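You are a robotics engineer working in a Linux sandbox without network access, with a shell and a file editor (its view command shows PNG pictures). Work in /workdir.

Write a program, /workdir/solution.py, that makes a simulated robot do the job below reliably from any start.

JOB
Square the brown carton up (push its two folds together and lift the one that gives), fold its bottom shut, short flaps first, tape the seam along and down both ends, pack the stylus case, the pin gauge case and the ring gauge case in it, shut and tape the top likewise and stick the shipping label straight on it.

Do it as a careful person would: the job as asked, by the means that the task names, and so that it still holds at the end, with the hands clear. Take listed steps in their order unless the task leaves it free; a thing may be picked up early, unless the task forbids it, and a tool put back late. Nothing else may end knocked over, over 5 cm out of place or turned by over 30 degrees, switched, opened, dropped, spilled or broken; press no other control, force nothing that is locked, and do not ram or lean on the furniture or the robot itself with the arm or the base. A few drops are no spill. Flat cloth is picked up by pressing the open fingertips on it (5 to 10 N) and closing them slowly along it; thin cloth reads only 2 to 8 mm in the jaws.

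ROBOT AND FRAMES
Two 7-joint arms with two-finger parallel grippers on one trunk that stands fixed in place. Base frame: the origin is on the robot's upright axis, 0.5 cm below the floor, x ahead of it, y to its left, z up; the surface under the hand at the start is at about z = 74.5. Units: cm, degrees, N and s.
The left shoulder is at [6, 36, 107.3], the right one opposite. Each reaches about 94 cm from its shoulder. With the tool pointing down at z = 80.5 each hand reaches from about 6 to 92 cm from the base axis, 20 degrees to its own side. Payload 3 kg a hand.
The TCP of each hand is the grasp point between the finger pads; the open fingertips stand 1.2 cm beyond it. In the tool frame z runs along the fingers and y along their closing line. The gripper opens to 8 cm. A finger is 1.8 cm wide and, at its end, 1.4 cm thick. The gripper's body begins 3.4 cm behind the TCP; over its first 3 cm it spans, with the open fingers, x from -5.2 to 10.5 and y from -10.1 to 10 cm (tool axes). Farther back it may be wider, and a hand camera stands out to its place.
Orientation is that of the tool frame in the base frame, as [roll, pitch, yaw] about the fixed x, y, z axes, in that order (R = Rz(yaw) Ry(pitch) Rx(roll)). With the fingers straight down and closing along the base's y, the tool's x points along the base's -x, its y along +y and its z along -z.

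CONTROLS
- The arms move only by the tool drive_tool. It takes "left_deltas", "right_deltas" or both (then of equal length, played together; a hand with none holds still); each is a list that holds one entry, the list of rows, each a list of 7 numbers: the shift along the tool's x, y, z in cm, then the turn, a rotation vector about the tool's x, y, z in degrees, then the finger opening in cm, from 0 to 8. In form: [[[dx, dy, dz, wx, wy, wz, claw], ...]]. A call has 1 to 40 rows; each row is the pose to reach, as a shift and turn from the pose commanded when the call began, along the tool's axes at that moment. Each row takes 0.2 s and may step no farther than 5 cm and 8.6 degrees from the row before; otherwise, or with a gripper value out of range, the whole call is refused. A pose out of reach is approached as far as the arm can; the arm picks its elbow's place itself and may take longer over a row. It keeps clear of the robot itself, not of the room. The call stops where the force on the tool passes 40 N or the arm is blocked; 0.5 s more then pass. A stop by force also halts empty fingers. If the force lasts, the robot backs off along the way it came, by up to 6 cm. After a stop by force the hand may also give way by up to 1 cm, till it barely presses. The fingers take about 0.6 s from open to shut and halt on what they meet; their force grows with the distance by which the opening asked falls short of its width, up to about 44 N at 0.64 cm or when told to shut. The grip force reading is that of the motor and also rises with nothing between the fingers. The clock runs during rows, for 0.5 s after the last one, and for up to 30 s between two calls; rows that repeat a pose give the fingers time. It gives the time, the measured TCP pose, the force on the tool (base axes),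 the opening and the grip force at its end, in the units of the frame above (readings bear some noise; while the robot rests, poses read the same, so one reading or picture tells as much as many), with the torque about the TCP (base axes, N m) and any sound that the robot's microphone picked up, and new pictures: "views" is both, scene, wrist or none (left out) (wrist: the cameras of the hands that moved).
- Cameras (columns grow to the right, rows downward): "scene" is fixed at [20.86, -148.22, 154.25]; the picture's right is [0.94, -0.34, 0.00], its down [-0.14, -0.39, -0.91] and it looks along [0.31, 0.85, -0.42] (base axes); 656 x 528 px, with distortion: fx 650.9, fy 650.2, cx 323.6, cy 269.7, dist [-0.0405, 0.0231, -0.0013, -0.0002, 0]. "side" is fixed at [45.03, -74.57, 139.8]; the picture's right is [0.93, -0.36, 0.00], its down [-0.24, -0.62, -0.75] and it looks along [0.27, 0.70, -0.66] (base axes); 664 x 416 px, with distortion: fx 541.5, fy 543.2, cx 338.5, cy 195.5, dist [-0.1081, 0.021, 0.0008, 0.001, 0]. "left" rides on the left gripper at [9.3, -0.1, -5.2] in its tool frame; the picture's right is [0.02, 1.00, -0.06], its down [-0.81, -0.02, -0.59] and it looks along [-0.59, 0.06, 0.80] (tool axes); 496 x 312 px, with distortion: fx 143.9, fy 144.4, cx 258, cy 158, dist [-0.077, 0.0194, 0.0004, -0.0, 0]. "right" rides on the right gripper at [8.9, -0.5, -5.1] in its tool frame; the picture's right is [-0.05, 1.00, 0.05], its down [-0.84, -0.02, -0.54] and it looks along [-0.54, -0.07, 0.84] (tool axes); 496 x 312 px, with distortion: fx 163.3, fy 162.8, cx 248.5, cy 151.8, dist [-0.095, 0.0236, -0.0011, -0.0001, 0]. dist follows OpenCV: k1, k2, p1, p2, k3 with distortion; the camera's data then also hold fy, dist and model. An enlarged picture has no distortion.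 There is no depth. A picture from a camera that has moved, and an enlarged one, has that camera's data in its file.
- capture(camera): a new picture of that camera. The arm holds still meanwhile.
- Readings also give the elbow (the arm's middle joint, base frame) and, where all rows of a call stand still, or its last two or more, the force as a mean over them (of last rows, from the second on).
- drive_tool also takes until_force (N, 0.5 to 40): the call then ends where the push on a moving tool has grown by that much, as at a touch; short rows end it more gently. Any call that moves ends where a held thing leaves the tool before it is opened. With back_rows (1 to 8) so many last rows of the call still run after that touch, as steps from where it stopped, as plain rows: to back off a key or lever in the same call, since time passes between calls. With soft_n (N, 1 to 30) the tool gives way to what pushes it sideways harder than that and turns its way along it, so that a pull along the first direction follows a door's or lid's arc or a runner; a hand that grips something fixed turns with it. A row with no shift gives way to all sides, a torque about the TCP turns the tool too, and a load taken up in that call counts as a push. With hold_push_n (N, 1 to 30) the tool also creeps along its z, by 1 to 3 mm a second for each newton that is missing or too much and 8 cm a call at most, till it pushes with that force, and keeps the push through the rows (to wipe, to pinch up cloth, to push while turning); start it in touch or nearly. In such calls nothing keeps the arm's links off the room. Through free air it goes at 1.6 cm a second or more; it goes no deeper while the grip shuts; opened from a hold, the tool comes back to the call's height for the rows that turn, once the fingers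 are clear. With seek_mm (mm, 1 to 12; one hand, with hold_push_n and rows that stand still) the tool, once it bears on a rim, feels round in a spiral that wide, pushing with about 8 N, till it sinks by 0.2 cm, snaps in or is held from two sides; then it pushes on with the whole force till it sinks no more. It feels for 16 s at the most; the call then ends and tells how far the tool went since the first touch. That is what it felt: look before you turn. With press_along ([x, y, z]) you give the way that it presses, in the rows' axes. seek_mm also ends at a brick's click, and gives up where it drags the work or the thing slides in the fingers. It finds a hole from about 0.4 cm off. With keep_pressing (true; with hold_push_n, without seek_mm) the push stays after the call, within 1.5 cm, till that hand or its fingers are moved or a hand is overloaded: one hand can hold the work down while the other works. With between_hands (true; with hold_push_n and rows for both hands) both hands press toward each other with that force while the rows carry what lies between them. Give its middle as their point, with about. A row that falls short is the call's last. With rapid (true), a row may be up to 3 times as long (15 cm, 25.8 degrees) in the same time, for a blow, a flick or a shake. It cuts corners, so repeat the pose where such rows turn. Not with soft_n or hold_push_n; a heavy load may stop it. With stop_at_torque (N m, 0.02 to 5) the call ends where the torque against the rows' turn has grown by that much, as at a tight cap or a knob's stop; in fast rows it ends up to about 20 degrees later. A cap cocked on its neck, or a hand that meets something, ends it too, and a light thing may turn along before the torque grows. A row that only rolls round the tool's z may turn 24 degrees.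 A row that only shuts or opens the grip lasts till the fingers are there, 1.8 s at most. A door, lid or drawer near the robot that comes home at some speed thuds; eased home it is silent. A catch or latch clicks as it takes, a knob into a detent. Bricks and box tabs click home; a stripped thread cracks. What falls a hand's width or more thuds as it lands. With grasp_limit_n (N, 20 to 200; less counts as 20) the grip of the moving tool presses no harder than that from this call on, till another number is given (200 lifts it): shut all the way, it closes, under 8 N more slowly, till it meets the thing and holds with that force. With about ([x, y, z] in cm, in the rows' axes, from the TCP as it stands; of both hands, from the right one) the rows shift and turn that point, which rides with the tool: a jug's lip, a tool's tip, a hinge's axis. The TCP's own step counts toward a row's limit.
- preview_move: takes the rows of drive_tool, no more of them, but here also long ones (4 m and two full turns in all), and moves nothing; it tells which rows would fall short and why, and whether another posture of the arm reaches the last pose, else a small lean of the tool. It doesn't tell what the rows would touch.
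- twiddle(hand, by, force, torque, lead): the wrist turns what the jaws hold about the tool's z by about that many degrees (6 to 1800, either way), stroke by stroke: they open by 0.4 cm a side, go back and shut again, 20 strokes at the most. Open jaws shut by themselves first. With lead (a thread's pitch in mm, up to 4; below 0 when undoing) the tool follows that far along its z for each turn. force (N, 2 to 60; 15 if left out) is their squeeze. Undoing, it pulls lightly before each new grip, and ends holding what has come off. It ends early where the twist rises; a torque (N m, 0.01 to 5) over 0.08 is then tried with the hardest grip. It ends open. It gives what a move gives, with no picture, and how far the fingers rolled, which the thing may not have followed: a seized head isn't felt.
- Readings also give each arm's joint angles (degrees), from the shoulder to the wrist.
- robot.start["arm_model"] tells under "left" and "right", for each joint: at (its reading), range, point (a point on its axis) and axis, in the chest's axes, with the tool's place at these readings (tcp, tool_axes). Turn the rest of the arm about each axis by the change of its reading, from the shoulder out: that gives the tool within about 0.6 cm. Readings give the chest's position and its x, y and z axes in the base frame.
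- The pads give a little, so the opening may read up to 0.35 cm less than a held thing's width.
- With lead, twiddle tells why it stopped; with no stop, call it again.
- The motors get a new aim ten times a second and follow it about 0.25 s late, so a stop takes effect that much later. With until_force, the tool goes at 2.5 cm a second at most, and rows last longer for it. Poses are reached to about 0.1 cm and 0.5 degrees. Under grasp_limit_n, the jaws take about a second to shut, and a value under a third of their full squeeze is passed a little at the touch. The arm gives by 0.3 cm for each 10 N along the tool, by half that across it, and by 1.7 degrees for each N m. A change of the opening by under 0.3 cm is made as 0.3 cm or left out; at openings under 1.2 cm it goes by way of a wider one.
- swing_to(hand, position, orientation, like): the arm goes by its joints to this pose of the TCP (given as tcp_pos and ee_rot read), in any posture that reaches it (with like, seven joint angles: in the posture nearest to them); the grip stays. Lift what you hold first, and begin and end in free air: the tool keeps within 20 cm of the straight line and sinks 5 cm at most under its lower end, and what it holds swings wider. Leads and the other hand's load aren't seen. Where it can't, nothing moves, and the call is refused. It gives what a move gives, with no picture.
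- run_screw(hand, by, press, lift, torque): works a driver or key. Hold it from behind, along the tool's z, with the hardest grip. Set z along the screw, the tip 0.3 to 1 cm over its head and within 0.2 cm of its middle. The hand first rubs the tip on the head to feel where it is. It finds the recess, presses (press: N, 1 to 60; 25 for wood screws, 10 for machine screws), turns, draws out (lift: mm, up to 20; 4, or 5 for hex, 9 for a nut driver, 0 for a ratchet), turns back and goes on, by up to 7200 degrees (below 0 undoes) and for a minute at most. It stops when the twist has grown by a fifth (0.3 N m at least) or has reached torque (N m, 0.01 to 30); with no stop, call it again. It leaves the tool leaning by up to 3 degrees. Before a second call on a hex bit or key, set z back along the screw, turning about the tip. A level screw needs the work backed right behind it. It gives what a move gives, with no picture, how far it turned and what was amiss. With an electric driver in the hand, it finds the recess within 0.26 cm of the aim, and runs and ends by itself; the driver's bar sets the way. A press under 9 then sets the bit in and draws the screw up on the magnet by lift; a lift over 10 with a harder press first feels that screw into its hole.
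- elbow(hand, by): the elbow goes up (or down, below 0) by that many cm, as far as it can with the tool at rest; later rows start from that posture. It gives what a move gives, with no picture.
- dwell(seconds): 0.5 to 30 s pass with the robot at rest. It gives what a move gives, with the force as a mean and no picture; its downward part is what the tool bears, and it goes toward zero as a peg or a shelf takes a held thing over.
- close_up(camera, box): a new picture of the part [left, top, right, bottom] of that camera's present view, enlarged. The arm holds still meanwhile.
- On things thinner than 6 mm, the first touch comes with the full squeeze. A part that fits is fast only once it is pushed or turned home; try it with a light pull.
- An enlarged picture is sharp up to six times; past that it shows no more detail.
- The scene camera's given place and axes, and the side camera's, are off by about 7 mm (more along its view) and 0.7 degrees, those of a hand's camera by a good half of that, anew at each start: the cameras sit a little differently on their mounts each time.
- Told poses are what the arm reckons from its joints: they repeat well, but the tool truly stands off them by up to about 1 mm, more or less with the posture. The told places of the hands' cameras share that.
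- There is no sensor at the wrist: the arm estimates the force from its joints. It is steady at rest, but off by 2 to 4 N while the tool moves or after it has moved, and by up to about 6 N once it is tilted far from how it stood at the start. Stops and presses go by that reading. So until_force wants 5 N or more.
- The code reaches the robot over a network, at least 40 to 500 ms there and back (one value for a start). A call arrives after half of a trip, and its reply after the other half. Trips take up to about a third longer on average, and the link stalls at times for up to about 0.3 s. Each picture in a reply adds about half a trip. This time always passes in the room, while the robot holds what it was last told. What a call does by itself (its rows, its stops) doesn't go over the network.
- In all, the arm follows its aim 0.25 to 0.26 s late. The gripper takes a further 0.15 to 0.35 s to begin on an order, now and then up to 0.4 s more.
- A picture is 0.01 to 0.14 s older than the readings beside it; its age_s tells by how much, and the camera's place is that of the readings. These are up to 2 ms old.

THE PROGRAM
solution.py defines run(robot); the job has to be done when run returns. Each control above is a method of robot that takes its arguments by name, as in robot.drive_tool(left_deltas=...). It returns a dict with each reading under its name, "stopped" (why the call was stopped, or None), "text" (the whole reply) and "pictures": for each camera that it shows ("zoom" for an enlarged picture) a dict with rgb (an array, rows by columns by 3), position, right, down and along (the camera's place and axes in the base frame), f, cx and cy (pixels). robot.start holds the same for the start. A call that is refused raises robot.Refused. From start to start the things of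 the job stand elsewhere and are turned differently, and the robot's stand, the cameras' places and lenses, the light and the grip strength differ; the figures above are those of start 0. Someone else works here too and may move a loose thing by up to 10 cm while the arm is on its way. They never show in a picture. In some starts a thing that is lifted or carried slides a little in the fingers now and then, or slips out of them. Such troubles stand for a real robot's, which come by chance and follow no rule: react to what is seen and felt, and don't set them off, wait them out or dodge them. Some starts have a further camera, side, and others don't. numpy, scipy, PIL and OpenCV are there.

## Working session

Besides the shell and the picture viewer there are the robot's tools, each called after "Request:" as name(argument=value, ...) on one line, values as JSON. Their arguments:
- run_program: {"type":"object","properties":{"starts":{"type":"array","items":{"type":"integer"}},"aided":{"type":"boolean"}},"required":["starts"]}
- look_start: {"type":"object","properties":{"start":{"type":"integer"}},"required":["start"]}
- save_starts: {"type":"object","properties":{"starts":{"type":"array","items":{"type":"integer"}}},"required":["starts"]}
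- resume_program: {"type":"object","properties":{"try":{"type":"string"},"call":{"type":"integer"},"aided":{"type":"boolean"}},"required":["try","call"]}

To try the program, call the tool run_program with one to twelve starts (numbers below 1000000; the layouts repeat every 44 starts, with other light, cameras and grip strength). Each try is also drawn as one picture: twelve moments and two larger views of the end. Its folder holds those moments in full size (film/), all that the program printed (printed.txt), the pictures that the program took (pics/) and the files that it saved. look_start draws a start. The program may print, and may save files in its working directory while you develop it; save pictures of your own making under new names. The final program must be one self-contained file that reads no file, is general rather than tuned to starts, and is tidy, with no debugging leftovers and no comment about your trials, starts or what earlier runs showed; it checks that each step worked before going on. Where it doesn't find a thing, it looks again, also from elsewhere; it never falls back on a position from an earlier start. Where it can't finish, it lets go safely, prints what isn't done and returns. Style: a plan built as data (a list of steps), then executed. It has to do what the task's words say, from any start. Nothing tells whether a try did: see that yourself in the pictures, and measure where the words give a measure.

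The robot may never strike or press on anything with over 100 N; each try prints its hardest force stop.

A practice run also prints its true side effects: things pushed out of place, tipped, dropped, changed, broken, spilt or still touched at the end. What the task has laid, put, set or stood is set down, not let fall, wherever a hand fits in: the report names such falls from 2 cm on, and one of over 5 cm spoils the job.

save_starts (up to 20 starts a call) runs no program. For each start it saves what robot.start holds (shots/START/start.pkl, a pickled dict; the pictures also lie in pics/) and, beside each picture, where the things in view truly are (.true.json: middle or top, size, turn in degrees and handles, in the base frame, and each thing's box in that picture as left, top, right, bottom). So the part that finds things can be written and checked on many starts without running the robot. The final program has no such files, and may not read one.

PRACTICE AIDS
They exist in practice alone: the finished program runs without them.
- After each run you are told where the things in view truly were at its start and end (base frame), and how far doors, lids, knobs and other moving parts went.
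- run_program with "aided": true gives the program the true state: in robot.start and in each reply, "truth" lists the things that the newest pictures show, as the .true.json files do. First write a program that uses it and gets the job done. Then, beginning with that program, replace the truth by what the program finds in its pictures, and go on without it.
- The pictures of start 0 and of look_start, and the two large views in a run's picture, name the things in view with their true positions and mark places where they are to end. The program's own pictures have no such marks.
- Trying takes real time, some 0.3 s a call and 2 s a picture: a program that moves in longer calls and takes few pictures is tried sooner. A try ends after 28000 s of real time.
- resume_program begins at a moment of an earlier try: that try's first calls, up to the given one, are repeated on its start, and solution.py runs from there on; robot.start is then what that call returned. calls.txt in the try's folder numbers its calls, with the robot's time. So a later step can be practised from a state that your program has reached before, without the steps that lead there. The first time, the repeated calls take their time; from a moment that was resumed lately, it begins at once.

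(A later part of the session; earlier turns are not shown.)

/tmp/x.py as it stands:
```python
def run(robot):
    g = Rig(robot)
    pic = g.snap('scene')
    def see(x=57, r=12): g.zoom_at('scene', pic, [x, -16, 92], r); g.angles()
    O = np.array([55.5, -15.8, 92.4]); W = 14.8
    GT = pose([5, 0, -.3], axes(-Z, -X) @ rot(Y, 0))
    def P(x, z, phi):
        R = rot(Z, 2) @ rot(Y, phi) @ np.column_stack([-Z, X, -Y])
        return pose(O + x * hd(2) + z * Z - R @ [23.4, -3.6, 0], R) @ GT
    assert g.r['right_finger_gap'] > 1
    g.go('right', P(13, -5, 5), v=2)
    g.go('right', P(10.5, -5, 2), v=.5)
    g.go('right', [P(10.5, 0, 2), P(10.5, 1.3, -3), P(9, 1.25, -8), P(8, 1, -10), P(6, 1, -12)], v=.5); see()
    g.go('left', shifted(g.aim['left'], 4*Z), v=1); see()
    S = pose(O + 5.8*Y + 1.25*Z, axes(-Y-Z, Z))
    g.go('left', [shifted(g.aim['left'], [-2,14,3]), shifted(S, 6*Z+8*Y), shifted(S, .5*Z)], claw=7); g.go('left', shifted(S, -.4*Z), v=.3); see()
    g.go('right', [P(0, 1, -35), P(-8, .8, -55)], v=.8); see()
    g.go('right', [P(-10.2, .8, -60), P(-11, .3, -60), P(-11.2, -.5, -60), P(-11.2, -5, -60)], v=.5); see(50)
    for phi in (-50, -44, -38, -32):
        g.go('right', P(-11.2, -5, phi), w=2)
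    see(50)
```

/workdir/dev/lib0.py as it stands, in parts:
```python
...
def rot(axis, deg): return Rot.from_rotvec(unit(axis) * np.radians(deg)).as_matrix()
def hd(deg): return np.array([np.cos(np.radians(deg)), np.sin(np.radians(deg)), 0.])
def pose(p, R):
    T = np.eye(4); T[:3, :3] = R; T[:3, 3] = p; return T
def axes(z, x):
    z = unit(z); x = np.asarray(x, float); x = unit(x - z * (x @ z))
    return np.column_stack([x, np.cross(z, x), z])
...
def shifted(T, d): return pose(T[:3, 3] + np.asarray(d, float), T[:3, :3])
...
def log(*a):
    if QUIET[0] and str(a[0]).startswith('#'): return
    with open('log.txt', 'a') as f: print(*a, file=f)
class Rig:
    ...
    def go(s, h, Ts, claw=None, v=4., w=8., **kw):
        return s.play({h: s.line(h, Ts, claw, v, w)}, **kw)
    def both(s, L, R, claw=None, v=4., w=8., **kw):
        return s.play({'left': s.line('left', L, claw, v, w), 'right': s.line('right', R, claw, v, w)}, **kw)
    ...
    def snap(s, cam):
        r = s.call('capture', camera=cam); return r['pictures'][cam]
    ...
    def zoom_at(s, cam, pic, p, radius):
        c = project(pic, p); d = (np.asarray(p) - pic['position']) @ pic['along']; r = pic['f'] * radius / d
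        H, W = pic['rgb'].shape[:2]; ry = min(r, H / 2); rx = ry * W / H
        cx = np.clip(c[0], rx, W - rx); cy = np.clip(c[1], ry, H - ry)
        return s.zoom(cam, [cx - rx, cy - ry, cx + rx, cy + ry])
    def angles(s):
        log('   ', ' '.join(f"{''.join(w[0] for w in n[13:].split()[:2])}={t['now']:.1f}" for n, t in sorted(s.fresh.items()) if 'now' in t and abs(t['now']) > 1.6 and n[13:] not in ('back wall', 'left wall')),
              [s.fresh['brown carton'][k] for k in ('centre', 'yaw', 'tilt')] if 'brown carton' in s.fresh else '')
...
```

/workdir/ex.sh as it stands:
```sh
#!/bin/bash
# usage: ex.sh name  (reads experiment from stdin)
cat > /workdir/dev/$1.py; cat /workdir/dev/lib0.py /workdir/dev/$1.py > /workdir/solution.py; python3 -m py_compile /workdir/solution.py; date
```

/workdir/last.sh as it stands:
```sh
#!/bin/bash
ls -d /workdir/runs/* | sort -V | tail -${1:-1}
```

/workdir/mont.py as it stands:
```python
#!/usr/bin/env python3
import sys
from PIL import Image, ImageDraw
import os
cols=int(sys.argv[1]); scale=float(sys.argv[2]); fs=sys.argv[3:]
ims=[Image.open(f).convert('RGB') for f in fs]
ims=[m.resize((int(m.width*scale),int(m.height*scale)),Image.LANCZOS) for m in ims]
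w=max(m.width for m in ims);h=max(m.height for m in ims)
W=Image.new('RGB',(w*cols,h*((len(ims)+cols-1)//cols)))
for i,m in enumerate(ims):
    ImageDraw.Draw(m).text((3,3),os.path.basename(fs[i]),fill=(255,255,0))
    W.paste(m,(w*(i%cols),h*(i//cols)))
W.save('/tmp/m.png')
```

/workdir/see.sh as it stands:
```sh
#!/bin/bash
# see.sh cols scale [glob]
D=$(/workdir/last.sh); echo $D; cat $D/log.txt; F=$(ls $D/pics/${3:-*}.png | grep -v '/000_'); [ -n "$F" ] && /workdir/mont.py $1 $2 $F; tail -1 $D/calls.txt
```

Request:
resume_program(try="031_start2", call=141, aided=true)

```text
start 2: the program crashed; ended at 248 s after 7 calls; force stops 0; side effects: parcel gun is still touched; picture: runs/035_start2/film.png
truly, at the start (base frame, cm): brown carton middle [64.6, -13.0, 75.0], turned -87.0 degrees; stylus case middle [64.8, 15.0, 76.2], turned -15.0 degrees; brown carton inside top [60.2, -13.2, 82.4], turned -87.0 degrees; pin gauge case middle [62.2, 3.1, 76.4], turned -134.0 degrees; ring gauge case middle [76.2, 5.6, 76.5], turned -95.0 degrees; shipping label middle [86.7, 12.5, 82.4], turned -100.0 degrees; brown carton back bottom flap middle [56.6, -27.9, 75.9], turned to 0.0 degrees (shut 90.0, open 0.0); brown carton right bottom flap middle [57.2, -30.5, 75.3], turned to -0.0 degrees (shut 90.0, open 0.0); brown carton back wall middle [65.3, -27.4, 75.9], turned to 178.0 degrees (shut 90.0, open 0.0); brown carton right wall middle [65.5, -30.1, 75.3], turned to 2.0 degrees (shut 90.0, open 0.0); brown carton front bottom flap middle [55.9, -13.5, 75.0], turned to 0.0 degrees (shut 90.0, open 0.0); brown carton left bottom flap middle [56.1, -10.8, 75.7], turned to 0.0 degrees (shut 90.0, open 0.0); brown carton back top flap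 middle [74.0, -27.0, 75.9], turned to 0.0 degrees (shut 90.0, open 0.0); brown carton right top flap middle [73.8, -29.6, 75.3], turned to -0.0 degrees (shut 90.0, open 0.0); brown carton left wall middle [64.5, -10.4, 75.7], turned to 2.0 degrees (shut 90.0, open 0.0); brown carton front top flap middle [73.3, -12.6, 75.0], turned to 0.0 degrees (shut 90.0, open 0.0)
truly, at the end (base frame, cm): brown carton middle [55.7, -23.2, 87.2], turned 2.0 degrees; stylus case middle [64.8, 15.0, 76.2], turned -15.0 degrees; brown carton inside top [55.5, -15.8, 91.6], turned 2.0 degrees; pin gauge case middle [62.2, 3.1, 76.4], turned -134.0 degrees; ring gauge case middle [76.2, 5.6, 76.5], turned -95.0 degrees; shipping label middle [86.7, 12.5, 82.4], turned -100.0 degrees; brown carton left bottom flap middle [49.2, -16.0, 91.8], turned to 90.0 degrees (shut 90.0, open 0.0); red tape gun middle [63.9, -15.6, 108.5], turned 2.0 degrees; brown carton left wall middle [45.5, -16.1, 87.2], turned to 89.9 degrees (shut 90.0, open 0.0); brown carton back bottom flap middle [55.4, -12.1, 92.2], turned to 90.3 degrees (shut 90.0, open 0.0); brown carton front bottom flap middle [55.6, -19.5, 92.2], turned to 90.3 degrees (shut 90.0, open 0.0); brown carton back wall middle [55.3, -8.4, 87.2], turned to 90.1 degrees (shut 90.0, open 0.0); brown carton right bottom flap middle [61.8, -15.6, 91.8], turned to 90.0 degrees (shut 90.0, open 0.0); brown carton left top flap middle [45.5, -16.1, 78.9], turned to -0.0 degrees (shut 90.0, open 0.0); brown carton right wall middle [65.5, -15.5, 87.2], turned to 89.9 degrees (shut 90.0, open 0.0); brown carton back top flap middle [55.3, -8.5, 78.5], turned to 1.7 degrees (shut 90.0, open 0.0)
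truly, parts that move: brown carton back bottom flap turns from 90 (shut) to 0 (open) degrees: 0 at the start, 0 to 90.3 on the way, 90.3 at the end; brown carton right bottom flap turns from 90 (shut) to 0 (open) degrees: -0 at the start, -0 to 90 on the way, 90 at the end; brown carton back wall turns from 90 (shut) to 0 (open) degrees: 178 at the start, 90.1 to 178 on the way, 90.1 at the end; brown carton right wall turns from 90 (shut) to 0 (open) degrees: 2 at the start, 2 to 89.9 on the way, 89.9 at the end; brown carton front bottom flap turns from 90 (shut) to 0 (open) degrees: 0 at the start, 0 to 90.3 on the way, 90.3 at the end; brown carton left bottom flap turns from 90 (shut) to 0 (open) degrees: 0 at the start, 0 to 90 on the way, 90 at the end; brown carton back top flap turns from 90 (shut) to 0 (open) degrees: 0 at the start, 0 to 1.7 on the way, 1.7 at the end; brown carton right top flap turns from 90 (shut) to 0 (open) degrees: -0 at the start, -0 to -0 on the way, -0 at the end
Traceback (most recent call last):
  File "solution.py", line 134, in run
    g.go('left', shifted(g.aim['left'], 4*Z), v=1); see()
    ~~~~^^^^^^^^^^^^^^^^^^^^^^^^^^^^^^^^^^^^^^^^^^
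  File "solution.py", line 84, in go
    return s.play({h: s.line(h, Ts, claw, v, w)}, **kw)
           ~~~~~~^^^^^^^^^^^^^^^^^^^^^^^^^^^^^^^^^^^^^^
  File "solution.py", line 73, in play
    s.snap('scene'); raise RuntimeError(r['stopped'])
                     ^^^^^^^^^^^^^^^^^^^^^^^^^^^^^^^^
RuntimeError: None
```

```bash
cd /workdir && ./see.sh 3 .8 '*zoom'
```

```text
/workdir/runs/035_start2
#2 t=236.6 r:[ 73.68 -14.99 105.47] e=0.14,0.2 F=[ 3.2  3.6 -5.8] g=2.21 
#3 t=238.7 r:[ 70.33 -15.07 105.74] e=0.16,1.6 F=[ 7.9  3.4 -4.8] g=2.21 
#4 t=245.9 r:[ 61.19 -15.3  112.57] e=0.42,0.4 F=[5.2 3.8 7. ] g=2.21 heard: rip, rip, rip, rip, rip
    bb=90.3 fb=90.3 lb=90.0 rb=90.0 rw=89.9 [[55.7, -23.2, 87.2], 2.0, 90]
#6 t=247.4 l:[ 48.45 -15.92  94.02] e=3.59,0.2 F=[ 0.1 -0.3 -0.2] g=4.44 left hand out of reach, approached as far as the arm can: row 2 (row 2: the arm would meet the other arm; short by 1.0 cm and 0.0 degrees)
148 247.7 s capture
```

View /tmp/m.png

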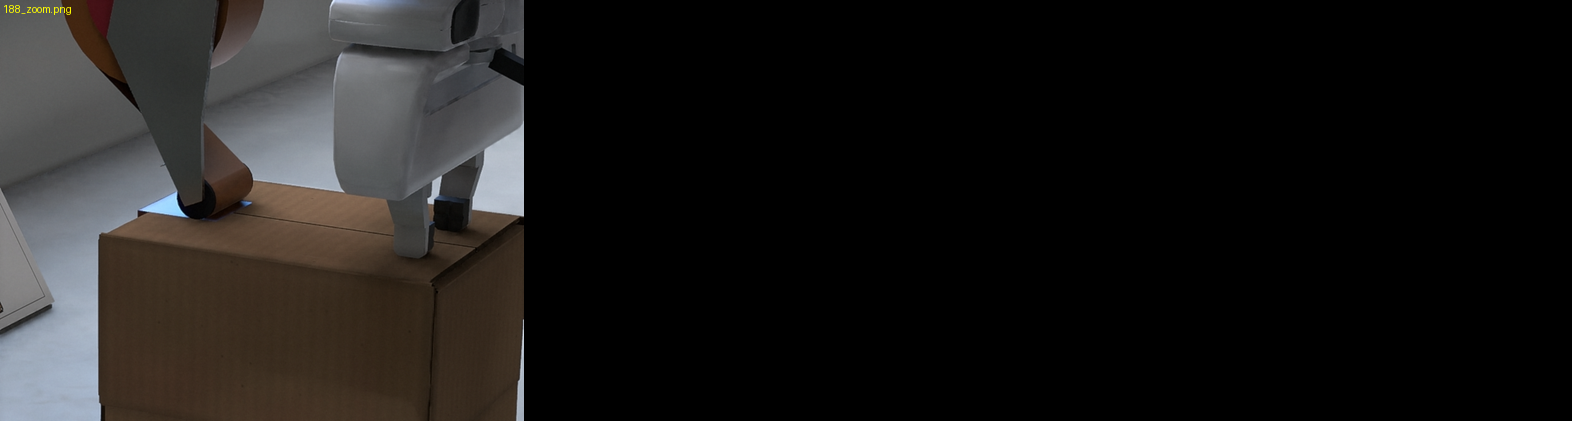

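```bash
cd /workdir && ./ex.sh t3 <<'E'
def run(robot):
    g = Rig(robot)
    pic = g.snap('scene')
    def see(x=57, r=12): g.zoom_at('scene', pic, [x, -16, 92], r); g.angles()
    O = np.array([55.5, -15.8, 92.4]); W = 14.8
    GT = pose([5, 0, -.3], axes(-Z, -X) @ rot(Y, 0))
    def P(x, z, phi):
        R = rot(Z, 2) @ rot(Y, phi) @ np.column_stack([-Z, X, -Y])
        return pose(O + x * hd(2) + z * Z - R @ [23.4, -3.6, 0], R) @ GT
    assert g.r['right_finger_gap'] > 1
    g.aim['right'] = P(6, 1, -12)
    g.go('left', [shifted(g.aim['left'], [-2, 1, .7]), shifted(g.aim['left'], [-4, 16, 2])], v=2); see()
    S = pose(O + 5.8*Y + 1.25*Z, axes(-Y-Z, Z))
    g.go('left', [shifted(S, 6*Z+8*Y), shifted(S, .5*Z)], claw=7); g.go('left', shifted(S, -.4*Z), v=.3); see()
    g.go('right', [P(0, 1, -35), P(-8, .8, -55)], v=.8); see()
    g.go('right', [P(-10.2, .8, -60), P(-11, .3, -60), P(-11.2, -.5, -60), P(-11.2, -5, -60)], v=.5); see(50)
    for phi in (-50, -44, -38, -32):
        g.go('right', P(-11.2, -5, phi), w=2)
    see(50)
E
```

```text
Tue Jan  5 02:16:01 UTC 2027
```

Request:
resume_program(try="035_start2", call=147, aided=true)

```text
start 2: the program crashed; ended at 247 s after 1 calls; force stops 0; side effects: parcel back bottom is still touched; parcel front bottom is still touched; picture: runs/036_start2/film.png
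truly, at the start (base frame, cm): brown carton middle [64.6, -13.0, 75.0], turned -87.0 degrees; stylus case middle [64.8, 15.0, 76.2], turned -15.0 degrees; brown carton inside top [60.2, -13.2, 82.4], turned -87.0 degrees; pin gauge case middle [62.2, 3.1, 76.4], turned -134.0 degrees; ring gauge case middle [76.2, 5.6, 76.5], turned -95.0 degrees; shipping label middle [86.7, 12.5, 82.4], turned -100.0 degrees; brown carton back bottom flap middle [56.6, -27.9, 75.9], turned to 0.0 degrees (shut 90.0, open 0.0); brown carton right bottom flap middle [57.2, -30.5, 75.3], turned to -0.0 degrees (shut 90.0, open 0.0); brown carton back wall middle [65.3, -27.4, 75.9], turned to 178.0 degrees (shut 90.0, open 0.0); brown carton right wall middle [65.5, -30.1, 75.3], turned to 2.0 degrees (shut 90.0, open 0.0); brown carton front bottom flap middle [55.9, -13.5, 75.0], turned to 0.0 degrees (shut 90.0, open 0.0); brown carton left bottom flap middle [56.1, -10.8, 75.7], turned to 0.0 degrees (shut 90.0, open 0.0); brown carton back top flap middle [74.0, -27.0, 75.9], turned to 0.0 degrees (shut 90.0, open 0.0); brown carton right top flap middle [73.8, -29.6, 75.3], turned to -0.0 degrees (shut 90.0, open 0.0); brown carton left wall middle [64.5, -10.4, 75.7], turned to 2.0 degrees (shut 90.0, open 0.0); brown carton front top flap middle [73.3, -12.6, 75.0], turned to 0.0 degrees (shut 90.0, open 0.0)
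truly, at the end (base frame, cm): brown carton middle [55.7, -23.2, 87.2], turned 2.0 degrees; stylus case middle [64.8, 15.0, 76.2], turned -15.0 degrees; brown carton inside top [55.4, -15.8, 91.6], turned 2.0 degrees; pin gauge case middle [62.2, 3.1, 76.4], turned -134.0 degrees; ring gauge case middle [76.2, 5.6, 76.5], turned -95.0 degrees; shipping label middle [86.7, 12.5, 82.4], turned -100.0 degrees; brown carton left bottom flap middle [49.1, -16.0, 92.0], turned to 87.4 degrees (shut 90.0, open 0.0); brown carton back bottom flap middle [55.3, -11.4, 94.3], turned to 55.5 degrees (shut 90.0, open 0.0); brown carton front bottom flap middle [55.6, -20.1, 94.3], turned to 56.4 degrees (shut 90.0, open 0.0); brown carton left wall middle [45.4, -16.1, 87.2], turned to 89.8 degrees (shut 90.0, open 0.0); brown carton back wall middle [55.2, -8.4, 87.2], turned to 90.2 degrees (shut 90.0, open 0.0); brown carton right bottom flap middle [61.8, -15.6, 92.0], turned to 87.3 degrees (shut 90.0, open 0.0); brown carton left top flap middle [45.4, -16.1, 78.9], turned to -0.0 degrees (shut 90.0, open 0.0); brown carton right wall middle [65.5, -15.4, 87.2], turned to 89.8 degrees (shut 90.0, open 0.0); brown carton back top flap middle [55.2, -8.5, 78.5], turned to 1.6 degrees (shut 90.0, open 0.0); brown carton front top flap middle [55.7, -23.1, 78.5], turned to 0.6 degrees (shut 90.0, open 0.0)
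truly, parts that move: brown carton back bottom flap turns from 90 (shut) to 0 (open) degrees: 0 at the start, 0 to 90 on the way, 55.5 at the end; brown carton right bottom flap turns from 90 (shut) to 0 (open) degrees: -0 at the start, -0 to 89.7 on the way, 87.3 at the end; brown carton back wall turns from 90 (shut) to 0 (open) degrees: 178 at the start, 90.2 to 178 on the way, 90.2 at the end; brown carton right wall turns from 90 (shut) to 0 (open) degrees: 2 at the start, 2 to 89.8 on the way, 89.8 at the end; brown carton front bottom flap turns from 90 (shut) to 0 (open) degrees: 0 at the start, 0 to 90 on the way, 56.4 at the end; brown carton left bottom flap turns from 90 (shut) to 0 (open) degrees: 0 at the start, 0 to 89.7 on the way, 87.4 at the end; brown carton back top flap turns from 90 (shut) to 0 (open) degrees: 0 at the start, 0 to 1.6 on the way, 1.6 at the end; brown carton right top flap turns from 90 (shut) to 0 (open) degrees: -0 at the start, -0 to -0 on the way, -0 at the end
Traceback (most recent call last):
  File "solution.py", line 130, in run
    assert g.r['right_finger_gap'] > 1
           ^^^^^^^^^^^^^^^^^^^^^^^^^^^
AssertionError
```

```bash
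cd /workdir && ./see.sh 3 .8 '*zoom'
```

```text
/workdir/runs/036_start2
148 246.2 s capturecat: /workdir/runs/036_start2/log.txt: No such file or directory
ls: cannot access '/workdir/runs/036_start2/pics/*zoom.png': No such file or directory
```

View /tmp/m.png

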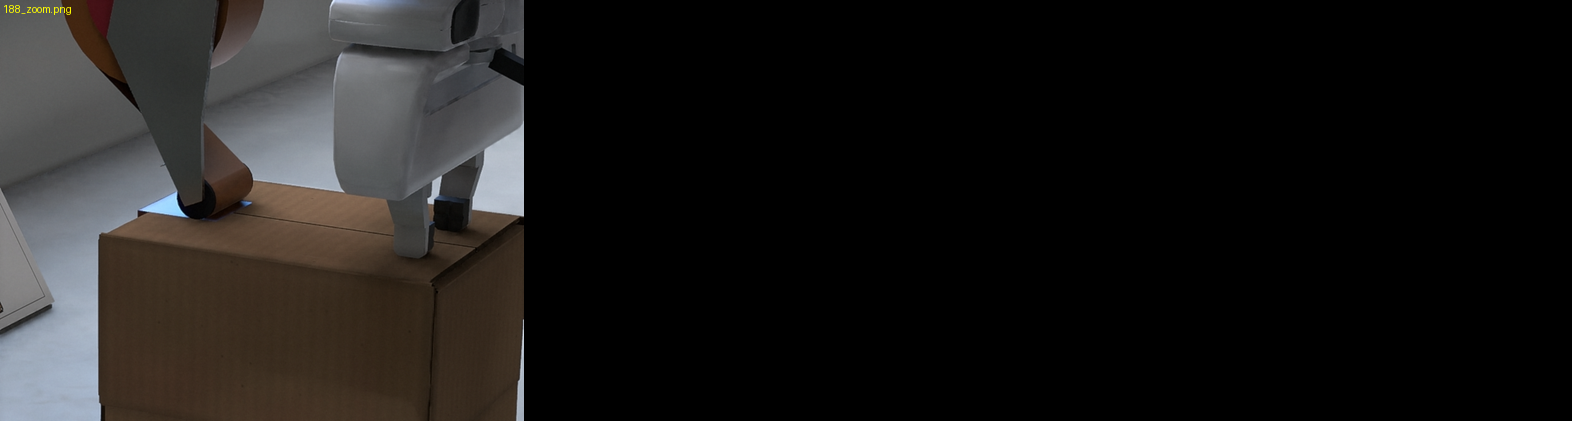

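```bash
cd /workdir && python3 - <<'E'
s=open('dev/t3.py').read()
s=s.replace("    g.aim['right'] = P(6, 1, -12)\n","""    g.go('right', P(13, -5, 5), v=2)
    g.go('right', P(10.5, -5, 2), v=.5)
    g.go('right', [P(10.5, 0, 2), P(10.5, 1.3, -3), P(9, 1.25, -5), P(8, 1, -5), P(6.5, 1, -5)], v=.5)
""").replace("[-2, 1, .7]","[-1, .5, 1.3]").replace("[-4, 16, 2]","[-4, 16, 2.5]")
open('/tmp/x.py','w').write(s)
E
./ex.sh t3 </tmp/x.py
```

```text
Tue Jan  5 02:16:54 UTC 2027
```

Request:
resume_program(try="031_start2", call=141, aided=true)

```text
start 2: the program crashed; ended at 267 s after 13 calls; force stops 0; side effects: parcel back bottom is still touched; parcel gun is still touched; picture: runs/037_start2/film.png
truly, at the start (base frame, cm): brown carton middle [64.6, -13.0, 75.0], turned -87.0 degrees; stylus case middle [64.8, 15.0, 76.2], turned -15.0 degrees; brown carton inside top [60.2, -13.2, 82.4], turned -87.0 degrees; pin gauge case middle [62.2, 3.1, 76.4], turned -134.0 degrees; ring gauge case middle [76.2, 5.6, 76.5], turned -95.0 degrees; shipping label middle [86.7, 12.5, 82.4], turned -100.0 degrees; brown carton back bottom flap middle [56.6, -27.9, 75.9], turned to 0.0 degrees (shut 90.0, open 0.0); brown carton right bottom flap middle [57.2, -30.5, 75.3], turned to -0.0 degrees (shut 90.0, open 0.0); brown carton back wall middle [65.3, -27.4, 75.9], turned to 178.0 degrees (shut 90.0, open 0.0); brown carton right wall middle [65.5, -30.1, 75.3], turned to 2.0 degrees (shut 90.0, open 0.0); brown carton front bottom flap middle [55.9, -13.5, 75.0], turned to 0.0 degrees (shut 90.0, open 0.0); brown carton left bottom flap middle [56.1, -10.8, 75.7], turned to 0.0 degrees (shut 90.0, open 0.0); brown carton back top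 flap middle [74.0, -27.0, 75.9], turned to 0.0 degrees (shut 90.0, open 0.0); brown carton right top flap middle [73.8, -29.6, 75.3], turned to -0.0 degrees (shut 90.0, open 0.0); brown carton left wall middle [64.5, -10.4, 75.7], turned to 2.0 degrees (shut 90.0, open 0.0); brown carton front top flap middle [73.3, -12.6, 75.0], turned to 0.0 degrees (shut 90.0, open 0.0)
truly, at the end (base frame, cm): brown carton middle [55.7, -23.3, 87.2], turned 2.0 degrees; stylus case middle [64.8, 15.0, 76.2], turned -15.0 degrees; brown carton inside top [55.5, -15.9, 91.6], turned 2.0 degrees; pin gauge case middle [62.2, 3.1, 76.4], turned -134.0 degrees; ring gauge case middle [76.2, 5.6, 76.5], turned -95.0 degrees; shipping label middle [86.7, 12.5, 82.4], turned -100.0 degrees; brown carton back bottom flap middle [55.4, -12.2, 92.2], turned to 90.3 degrees (shut 90.0, open 0.0); brown carton back wall middle [55.3, -8.5, 87.2], turned to 90.1 degrees (shut 90.0, open 0.0); red tape gun middle [35.7, -16.6, 104.8], turned 2.0 degrees; brown carton right bottom flap middle [61.8, -15.7, 91.8], turned to 90.0 degrees (shut 90.0, open 0.0); brown carton left bottom flap middle [49.2, -16.1, 91.8], turned to 90.0 degrees (shut 90.0, open 0.0); brown carton front bottom flap middle [55.6, -19.6, 92.2], turned to 90.3 degrees (shut 90.0, open 0.0); brown carton right wall middle [65.5, -15.5, 87.2], turned to 89.9 degrees (shut 90.0, open 0.0); brown carton left wall middle [45.5, -16.2, 87.2], turned to 89.9 degrees (shut 90.0, open 0.0); brown carton back top flap middle [55.3, -8.5, 78.5], turned to 0.8 degrees (shut 90.0, open 0.0); brown carton right top flap middle [65.5, -15.6, 78.9], turned to -0.0 degrees (shut 90.0, open 0.0)
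truly, parts that move: brown carton back bottom flap turns from 90 (shut) to 0 (open) degrees: 0 at the start, 0 to 90.3 on the way, 90.3 at the end; brown carton right bottom flap turns from 90 (shut) to 0 (open) degrees: -0 at the start, -0 to 90 on the way, 90 at the end; brown carton back wall turns from 90 (shut) to 0 (open) degrees: 178 at the start, 90.1 to 178 on the way, 90.1 at the end; brown carton right wall turns from 90 (shut) to 0 (open) degrees: 2 at the start, 2 to 89.9 on the way, 89.9 at the end; brown carton front bottom flap turns from 90 (shut) to 0 (open) degrees: 0 at the start, 0 to 90.3 on the way, 90.3 at the end; brown carton left bottom flap turns from 90 (shut) to 0 (open) degrees: 0 at the start, 0 to 90 on the way, 90 at the end; brown carton back top flap turns from 90 (shut) to 0 (open) degrees: 0 at the start, -2.1 to 1.7 on the way, 0.8 at the end; brown carton right top flap turns from 90 (shut) to 0 (open) degrees: -0 at the start, -0 to -0 on the way, -0 at the end
Traceback (most recent call last):
  File "solution.py", line 138, in run
    g.go('right', [P(-10.2, .8, -60), P(-11, .3, -60), P(-11.2, -.5, -60), P(-11.2, -5, -60)], v=.5); see(50)
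    ~~~~^^^^^^^^^^^^^^^^^^^^^^^^^^^^^^^^^^^^^^^^^^^^^^^^^^^^^^^^^^^^^^^^^^^^^^^^^^^^^^^^^^^^^^^^^^^^
  File "solution.py", line 84, in go
    return s.play({h: s.line(h, Ts, claw, v, w)}, **kw)
           ~~~~~~^^^^^^^^^^^^^^^^^^^^^^^^^^^^^^^^^^^^^^
  File "solution.py", line 73, in play
    s.snap('scene'); raise RuntimeError(r['stopped'])
                     ^^^^^^^^^^^^^^^^^^^^^^^^^^^^^^^^
RuntimeError: None
```

```bash
cd /workdir && ./see.sh 3 .8 '*zoom'
```

```text
/workdir/runs/037_start2
#2 t=236.7 r:[ 73.67 -14.93 105.45] e=0.07,0.1 F=[ 3.5  4.3 -4.1] g=2.21 
#3 t=238.9 r:[ 70.3  -15.06 105.73] e=0.13,1.6 F=[ 7.4  3.7 -3.7] g=2.21 
#4 t=245.0 r:[ 63.96 -15.21 112.53] e=0.49,0.3 F=[5.  4.2 7.9] g=2.21 heard: rip, rip, rip, rip
#5 t=248.3 l:[44.5   0.02 95.63] e=0.49,0.2 F=[-0.1 -0.2  0.5] g=4.44 
    bb=90.3 bt=1.7 fb=90.3 lb=90.0 rb=90.0 rw=89.9 [[55.7, -23.2, 87.2], 2.0, 90]
#7 t=252.7 l:[55.51 -9.85 93.87] e=0.32,0.3 F=[-3.7  4.3  8.3] g=6.92 
#8 t=254.3 l:[55.71 -9.95 93.83] e=0.62,0.4 F=[-1.1  0.2 24.2] g=6.95 
    bb=90.3 fb=90.3 lb=90.0 rb=90.0 rw=89.9 [[55.7, -23.5, 87.2], 2.0, 90]
#10 t=263.2 r:[ 34.43 -16.22 106.82] e=0.13,0.5 F=[ 3.3  2.4 -0.9] g=2.21 heard: rip, rip, rip, rip, rip, rip
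    bb=90.3 fb=90.3 lb=90.0 rb=90.0 rw=89.9 [[55.7, -23.3, 87.2], 2.0, 90]
#12 t=266.4 r:[ 30.89 -16.36 105.45] e=5.78,0.8 F=[-0.4  2.7  3.8] g=2.19 right hand out of reach, approached as far as the arm can: row 10 (row 10: joint 4 at its end (1 is at the shoulder); short by 0.7 cm and 0.0 degrees) | heard: 
154 266.7 s capture
```

View /tmp/m.png

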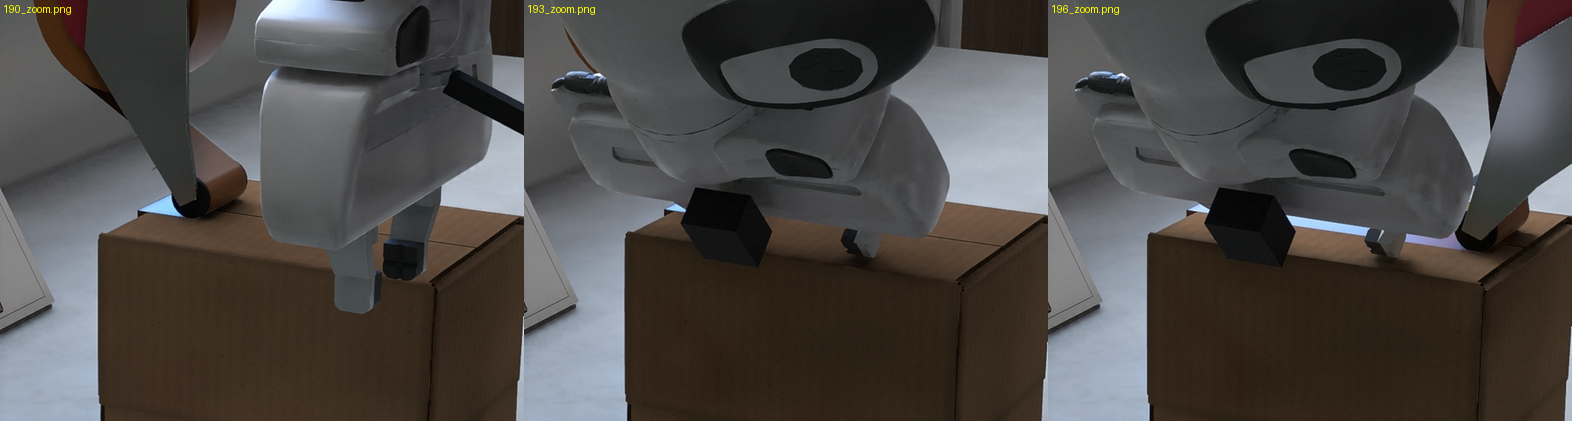

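```bash
cd /workdir && python3 - <<'E'
s=open('dev/t3.py').read()
i=s.index("    g.go('left', [shifted(S, 6*Z+8*Y)")
s=s[:i].replace("v=2); see()","v=2)")+"""    g.go('left', [shifted(S, 6*Z+8*Y), shifted(S, .8*Z)], claw=7); g.go('left', shifted(S, -.1*Z), v=.3)
    O = O + 7 * hd(2)
    g.both(shifted(S, -.1*Z + 7*hd(2)), P(6.5, 1, -5), v=.7); g.angles()
    O[:2] = g.fresh['brown carton inside']['top'][:2]; log(O)
    g.go('right', [P(0, .9, -35), P(-8, .6, -55)], v=.8)
    g.go('right', [P(-10.2, .6, -60), P(-11, .1, -60), P(-11., -.7, -60), P(-10.9, -5, -60)], v=.5); see(52)
    for phi in (-52, -46, -40, -34, -28):
        g.go('right', P(-10.9, -5, phi), w=2); see(52, 7)
    g.go('right', P(-15, -5, -28), v=1); see(52)
    g.go('right', P(-15, 10, -28), v=3); g.go('left', shifted(g.aim['left'], 15*Z)); see(60, 16)
"""
open('/tmp/x.py','w').write(s)
E
./ex.sh t4 </tmp/x.py
```

```text
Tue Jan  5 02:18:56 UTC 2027
```

Request:
resume_program(try="031_start2", call=141, aided=true)

```text
start 2: the program crashed; ended at 278 s after 19 calls; force stops 1, the hardest at 45 N; side effects: parcel back bottom is still touched; parcel gun is still touched; picture: runs/038_start2/film.png
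truly, at the start (base frame, cm): brown carton middle [64.6, -13.0, 75.0], turned -87.0 degrees; stylus case middle [64.8, 15.0, 76.2], turned -15.0 degrees; brown carton inside top [60.2, -13.2, 82.4], turned -87.0 degrees; pin gauge case middle [62.2, 3.1, 76.4], turned -134.0 degrees; ring gauge case middle [76.2, 5.6, 76.5], turned -95.0 degrees; shipping label middle [86.7, 12.5, 82.4], turned -100.0 degrees; brown carton back bottom flap middle [56.6, -27.9, 75.9], turned to 0.0 degrees (shut 90.0, open 0.0); brown carton right bottom flap middle [57.2, -30.5, 75.3], turned to -0.0 degrees (shut 90.0, open 0.0); brown carton back wall middle [65.3, -27.4, 75.9], turned to 178.0 degrees (shut 90.0, open 0.0); brown carton right wall middle [65.5, -30.1, 75.3], turned to 2.0 degrees (shut 90.0, open 0.0); brown carton front bottom flap middle [55.9, -13.5, 75.0], turned to 0.0 degrees (shut 90.0, open 0.0); brown carton left bottom flap middle [56.1, -10.8, 75.7], turned to 0.0 degrees (shut 90.0, open 0.0); brown carton back top flap middle [74.0, -27.0, 75.9], turned to 0.0 degrees (shut 90.0, open 0.0); brown carton right top flap middle [73.8, -29.6, 75.3], turned to -0.0 degrees (shut 90.0, open 0.0); brown carton left wall middle [64.5, -10.4, 75.7], turned to 2.0 degrees (shut 90.0, open 0.0); brown carton front top flap middle [73.3, -12.6, 75.0], turned to 0.0 degrees (shut 90.0, open 0.0)
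truly, at the end (base frame, cm): brown carton middle [69.0, -20.6, 87.2], turned 23.0 degrees; stylus case middle [64.8, 15.0, 76.2], turned -15.0 degrees; brown carton inside top [66.1, -13.8, 91.6], turned 23.0 degrees; pin gauge case middle [62.2, 3.1, 76.4], turned -134.0 degrees; ring gauge case middle [76.2, 5.6, 76.5], turned -95.0 degrees; shipping label middle [86.7, 12.5, 82.4], turned -100.0 degrees; brown carton back bottom flap middle [64.6, -10.4, 92.2], turned to 90.3 degrees (shut 90.0, open 0.0); brown carton back wall middle [63.2, -7.0, 87.2], turned to 90.1 degrees (shut 90.0, open 0.0); red tape gun middle [46.9, -17.4, 103.1], turned -15.0 degrees; brown carton left bottom flap middle [60.3, -16.3, 91.8], turned to 90.0 degrees (shut 90.0, open 0.0); brown carton front bottom flap middle [67.6, -17.2, 92.2], turned to 90.3 degrees (shut 90.0, open 0.0); brown carton right bottom flap middle [71.9, -11.3, 91.8], turned to 90.0 degrees (shut 90.0, open 0.0); brown carton left wall middle [56.9, -17.8, 87.2], turned to 89.9 degrees (shut 90.0, open 0.0); brown carton right wall middle [75.3, -9.8, 87.2], turned to 89.9 degrees (shut 90.0, open 0.0); brown carton back top flap middle [63.1, -6.8, 78.5], turned to -3.5 degrees (shut 90.0, open 0.0); brown carton left top flap middle [56.9, -17.8, 78.9], turned to -0.0 degrees (shut 90.0, open 0.0)
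truly, parts that move: brown carton back bottom flap turns from 90 (shut) to 0 (open) degrees: 0 at the start, 0 to 90.3 on the way, 90.3 at the end; brown carton right bottom flap turns from 90 (shut) to 0 (open) degrees: -0 at the start, -0 to 90 on the way, 90 at the end; brown carton back wall turns from 90 (shut) to 0 (open) degrees: 178 at the start, 90.1 to 178 on the way, 90.1 at the end; brown carton right wall turns from 90 (shut) to 0 (open) degrees: 2 at the start, 2 to 89.9 on the way, 89.9 at the end; brown carton front bottom flap turns from 90 (shut) to 0 (open) degrees: 0 at the start, 0 to 90.3 on the way, 90.3 at the end; brown carton left bottom flap turns from 90 (shut) to 0 (open) degrees: 0 at the start, 0 to 90 on the way, 90 at the end; brown carton back top flap turns from 90 (shut) to 0 (open) degrees: 0 at the start, -14.9 to 1.7 on the way, -3.5 at the end; brown carton right top flap turns from 90 (shut) to 0 (open) degrees: -0 at the start, -0 to -0 on the way, -0 at the end
Traceback (most recent call last):
  File "solution.py", line 143, in run
    g.go('right', P(-10.9, -5, phi), w=2); see(52, 7)
    ~~~~^^^^^^^^^^^^^^^^^^^^^^^^^^^^^^^^^
  File "solution.py", line 84, in go
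    return s.play({h: s.line(h, Ts, claw, v, w)}, **kw)
           ~~~~~~^^^^^^^^^^^^^^^^^^^^^^^^^^^^^^^^^^^^^^
  File "solution.py", line 73, in play
    s.snap('scene'); raise RuntimeError(r['stopped'])
                     ^^^^^^^^^^^^^^^^^^^^^^^^^^^^^^^^
RuntimeError: stopped in row 3 (right hand): the force on the tool passed its limit at 45 N (the readings are from after the stop); the commanded pose is now the measured one
```

```bash
cd /workdir && ./see.sh 4 .7 '*zoom'
```

```text
/workdir/runs/038_start2
#2 t=236.7 r:[ 73.67 -14.93 105.45] e=0.07,0.1 F=[ 3.5  4.3 -4.1] g=2.21 
#3 t=238.9 r:[ 70.3  -15.06 105.73] e=0.13,1.6 F=[ 7.4  3.7 -3.7] g=2.21 
#4 t=245.0 r:[ 63.96 -15.21 112.53] e=0.49,0.3 F=[5.  4.2 7.9] g=2.21 heard: rip, rip, rip, rip
#5 t=248.3 l:[44.5   0.02 95.63] e=0.49,0.2 F=[-0.1 -0.2  0.5] g=4.44 
#6 t=252.3 l:[55.53 -9.85 93.89] e=0.58,0.4 F=[-1.5  2.1  3.8] g=6.95 
#7 t=253.7 l:[55.52 -9.9  93.85] e=0.32,0.2 F=[-4.1  1.8 19.3] g=6.95 
#8 t=256.4 l:[62.24 -9.81 93.84] e=0.39,0.5 F=[-10.5   1.   20.1] g=6.95 r:[ 70.85 -15.05 112.49] e=0.47,0.4 F=[1.  2.9 7.5] g=2.21 
    bb=90.3 fb=90.3 lb=90.0 rb=90.0 rw=89.9 [[62.3, -23.3, 87.2], 1.0, 90]
[ 62.1 -15.9  92.4]
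#9 t=265.0 r:[ 41.03 -16.27 106.66] e=0.18,0.6 F=[4.9 2.7 0.6] g=2.21 heard: rip, rip, rip, rip, rip, rip
#10 t=270.0 r:[ 36.45 -16.36 100.24] e=0.82,2.8 F=[-18.7   0.7  16. ] g=2.71 heard: rip
    bb=90.3 bt=-3.7 fb=90.3 lb=90.0 rb=90.0 rw=89.9 [[65.5, -22.1, 87.2], 11.0, 90]
#12 t=271.9 r:[ 38.27 -16.34 102.07] e=0.83,2.5 F=[-18.6   0.9  17.2] g=2.78 
    bb=90.3 bt=-7.7 fb=90.3 lb=90.0 rb=90.0 rw=89.8 [[66.9, -21.6, 87.2], 16.0, 90]
#14 t=273.7 r:[ 39.94 -16.24 103.39] e=0.82,3.0 F=[-16.9   1.4  20. ] g=2.83 
    bb=90.3 bt=-10.3 fb=90.3 lb=90.0 rb=90.0 rw=89.8 [[67.6, -21.3, 87.2], 18.0, 90]
#16 t=275.7 r:[ 41.73 -16.36 104.58] e=0.87,4.4 F=[-16.   -1.8  26.6] g=2.83 
    bb=90.3 bt=-14.9 fb=90.3 lb=90.0 rb=90.0 rw=89.9 [[68.5, -20.9, 87.2], 21.0, 91]
#18 t=277.5 r:[ 42.81 -16.34 105.13] e=1.19,6.9 F=[ 3.9  3.4 -6.1] g=2.21 stopped in row 3 (right hand): the force on the tool passed its limit at 45 N (the readings are from after the stop); the commanded pose is now the measured one
160 277.7 s capture
```

View /tmp/m.png

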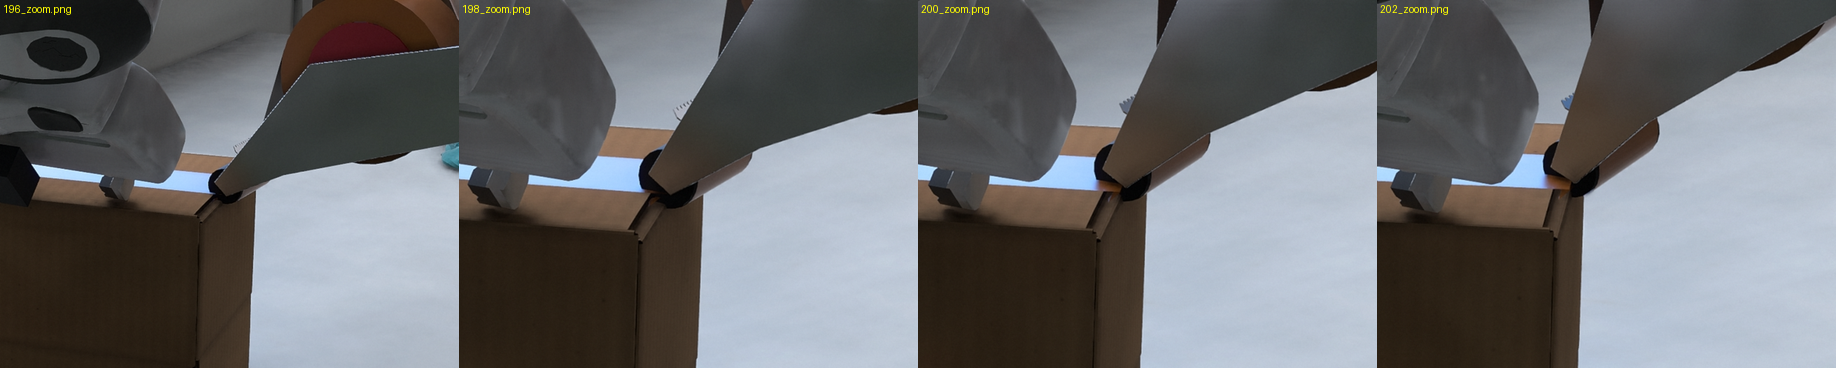

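```bash
cd /workdir && python3 - <<'E'
s=open('dev/t4.py').read()
i=s.index("    g.go('right', [P(-10.2")
s=s[:i]+"""    g.go('right', [P(-11, .6, -60), P(-12.3, .1, -62), P(-12.5, -1.6, -65)], v=.5); see(52, 7)
    g.go('right', [P(-11.8, -1.8, -65)], v=.5); see(52, 7)
    g.go('right', [P(-11.7, -5.5, -65)], v=.5); see(52, 7)
    for phi in (-52, -44, -36, -28):
        g.go('right', P(-11.7, -5.5, phi), w=2); see(52, 7)
    g.go('right', P(-15, -5, -28), v=1); see(52)
    g.go('right', P(-15, 10, -28), v=3); g.go('left', shifted(g.aim['left'], 15*Z)); see(60, 16)
"""
s=s.replace("[x, -16, 92]","[x, -16, 90]")
open('/tmp/x.py','w').write(s)
E
./ex.sh t4 </tmp/x.py
```

```text
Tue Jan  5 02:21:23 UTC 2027
```

Request:
resume_program(try="031_start2", call=141, aided=true)

```text
start 2: the program ran to its end; ended at 289 s after 28 calls; force stops 0; side effects: parcel gun is still touched; picture: runs/039_start2/film.png
truly, at the start (base frame, cm): brown carton middle [64.6, -13.0, 75.0], turned -87.0 degrees; stylus case middle [64.8, 15.0, 76.2], turned -15.0 degrees; brown carton inside top [60.2, -13.2, 82.4], turned -87.0 degrees; pin gauge case middle [62.2, 3.1, 76.4], turned -134.0 degrees; ring gauge case middle [76.2, 5.6, 76.5], turned -95.0 degrees; shipping label middle [86.7, 12.5, 82.4], turned -100.0 degrees; brown carton back bottom flap middle [56.6, -27.9, 75.9], turned to 0.0 degrees (shut 90.0, open 0.0); brown carton right bottom flap middle [57.2, -30.5, 75.3], turned to -0.0 degrees (shut 90.0, open 0.0); brown carton back wall middle [65.3, -27.4, 75.9], turned to 178.0 degrees (shut 90.0, open 0.0); brown carton right wall middle [65.5, -30.1, 75.3], turned to 2.0 degrees (shut 90.0, open 0.0); brown carton front bottom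 flap middle [55.9, -13.5, 75.0], turned to 0.0 degrees (shut 90.0, open 0.0); brown carton left bottom flap middle [56.1, -10.8, 75.7], turned to 0.0 degrees (shut 90.0, open 0.0); brown carton back top flap middle [74.0, -27.0, 75.9], turned to 0.0 degrees (shut 90.0, open 0.0); brown carton right top flap middle [73.8, -29.6, 75.3], turned to -0.0 degrees (shut 90.0, open 0.0); brown carton left wall middle [64.5, -10.4, 75.7], turned to 2.0 degrees (shut 90.0, open 0.0); brown carton front top flap middle [73.3, -12.6, 75.0], turned to 0.0 degrees (shut 90.0, open 0.0)
truly, at the end (base frame, cm): brown carton middle [62.6, -23.2, 87.2], turned 2.0 degrees; stylus case middle [64.8, 15.0, 76.2], turned -15.0 degrees; brown carton inside top [62.4, -15.8, 91.6], turned 2.0 degrees; pin gauge case middle [62.2, 3.1, 76.4], turned -134.0 degrees; ring gauge case middle [76.2, 5.6, 76.5], turned -95.0 degrees; shipping label middle [86.7, 12.5, 82.4], turned -100.0 degrees; red tape gun middle [45.3, -16.6, 117.1], turned 1.0 degrees; brown carton back bottom flap middle [62.3, -12.0, 92.2], turned to 90.3 degrees (shut 90.0, open 0.0); brown carton right bottom flap middle [68.7, -15.6, 91.8], turned to 90.0 degrees (shut 90.0, open 0.0); brown carton left bottom flap middle [56.0, -15.9, 91.8], turned to 90.0 degrees (shut 90.0, open 0.0); brown carton front bottom flap middle [62.5, -19.5, 92.2], turned to 90.3 degrees (shut 90.0, open 0.0); brown carton back wall middle [62.2, -8.4, 87.2], turned to 90.2 degrees (shut 90.0, open 0.0); brown carton right wall middle [72.4, -15.5, 87.2], turned to 89.8 degrees (shut 90.0, open 0.0); brown carton left wall middle [52.4, -16.0, 87.2], turned to 89.8 degrees (shut 90.0, open 0.0); brown carton back top flap middle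 [62.2, -8.4, 78.5], turned to 0.4 degrees (shut 90.0, open 0.0); brown carton right top flap middle [72.4, -15.5, 78.9], turned to -0.0 degrees (shut 90.0, open 0.0)
truly, parts that move: brown carton back bottom flap turns from 90 (shut) to 0 (open) degrees: 0 at the start, 0 to 90.3 on the way, 90.3 at the end; brown carton right bottom flap turns from 90 (shut) to 0 (open) degrees: -0 at the start, -0 to 90 on the way, 90 at the end; brown carton back wall turns from 90 (shut) to 0 (open) degrees: 178 at the start, 90.1 to 178 on the way, 90.2 at the end; brown carton right wall turns from 90 (shut) to 0 (open) degrees: 2 at the start, 2 to 89.9 on the way, 89.8 at the end; brown carton front bottom flap turns from 90 (shut) to 0 (open) degrees: 0 at the start, 0 to 90.3 on the way, 90.3 at the end; brown carton left bottom flap turns from 90 (shut) to 0 (open) degrees: 0 at the start, 0 to 90 on the way, 90 at the end; brown carton back top flap turns from 90 (shut) to 0 (open) degrees: 0 at the start, -0.6 to 1.7 on the way, 0.4 at the end; brown carton right top flap turns from 90 (shut) to 0 (open) degrees: -0 at the start, -0 to -0 on the way, -0 at the end
```

```bash
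cd /workdir && ./see.sh 3 .7 '*zoom' | tail -22
```

```text
[ 62.1 -15.9  92.4]
#9 t=265.0 r:[ 41.   -16.34 106.66] e=0.18,0.5 F=[3.8 2.8 0.8] g=2.21 heard: rip, rip, rip, rip, rip
#10 t=269.6 r:[ 34.35 -16.59 101.85] e=0.11,0.2 F=[ 2.9  3.3 -4.2] g=2.21 heard: rip
    bb=90.3 fb=90.3 lb=90.0 rb=90.0 rw=89.8 [[62.3, -23.3, 87.2], 1.0, 90]
#12 t=271.1 r:[ 35.06 -16.51 101.72] e=0.13,0.1 F=[ 1.9  2.3 -4.3] g=2.21 
    bb=90.3 fb=90.3 lb=90.0 rb=90.0 rw=89.8 [[62.3, -23.3, 87.2], 1.0, 90]
#14 t=273.9 r:[ 35.14 -16.5   97.98] e=0.12,0.2 F=[ 2.9  3.3 -4.6] g=2.21 
    bb=90.3 fb=90.3 lb=90.0 rb=90.0 rw=89.8 [[62.3, -23.3, 87.2], 1.0, 90]
#16 t=276.5 r:[ 38.04 -16.4  101.18] e=0.15,0.5 F=[ 1.6  3.1 -4.4] g=2.21 
    bb=90.3 fb=90.3 lb=90.0 rb=90.0 rw=89.8 [[62.3, -23.3, 87.2], 1.0, 90]
#18 t=278.5 r:[ 40.15 -16.36 102.71] e=0.10,0.2 F=[ 1.   3.  -4.3] g=2.21 
    bb=90.3 fb=90.3 lb=90.0 rb=90.0 rw=89.8 [[62.3, -23.3, 87.2], 1.0, 90]
#20 t=280.4 r:[ 42.3  -16.28 103.95] e=0.20,0.5 F=[-1.   3.  -3.7] g=2.21 heard: snap
    bb=90.3 fb=90.3 lb=90.0 rb=90.0 rw=89.8 [[62.3, -23.3, 87.2], 1.0, 90]
#22 t=282.4 r:[ 44.58 -16.14 105.07] e=0.43,1.1 F=[-8.3  1.4  3. ] g=2.21 
    bb=90.3 fb=90.3 lb=90.0 rb=90.0 rw=89.8 [[62.6, -23.2, 87.2], 2.0, 90]
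#24 t=284.5 r:[ 41.59 -16.34 105.37] e=0.07,0.2 F=[ 2.5  3.4 -5.1] g=2.21 
    bb=90.3 fb=90.3 lb=90.0 rb=90.0 rw=89.8 [[62.6, -23.2, 87.2], 2.0, 90]
#26 t=286.8 r:[ 41.61 -16.3  120.43] e=0.10,0.2 F=[ 1.8  3.6 -3.8] g=2.21 
#27 t=288.4 l:[ 62.6   -9.67 107.94] e=0.62,0.6 F=[-0.3  0.1 -0.1] g=6.95 
    bb=90.3 fb=90.3 lb=90.0 rb=90.0 rw=89.8 [[62.6, -23.2, 87.2], 2.0, 90]
169 288.6 s close_up
```

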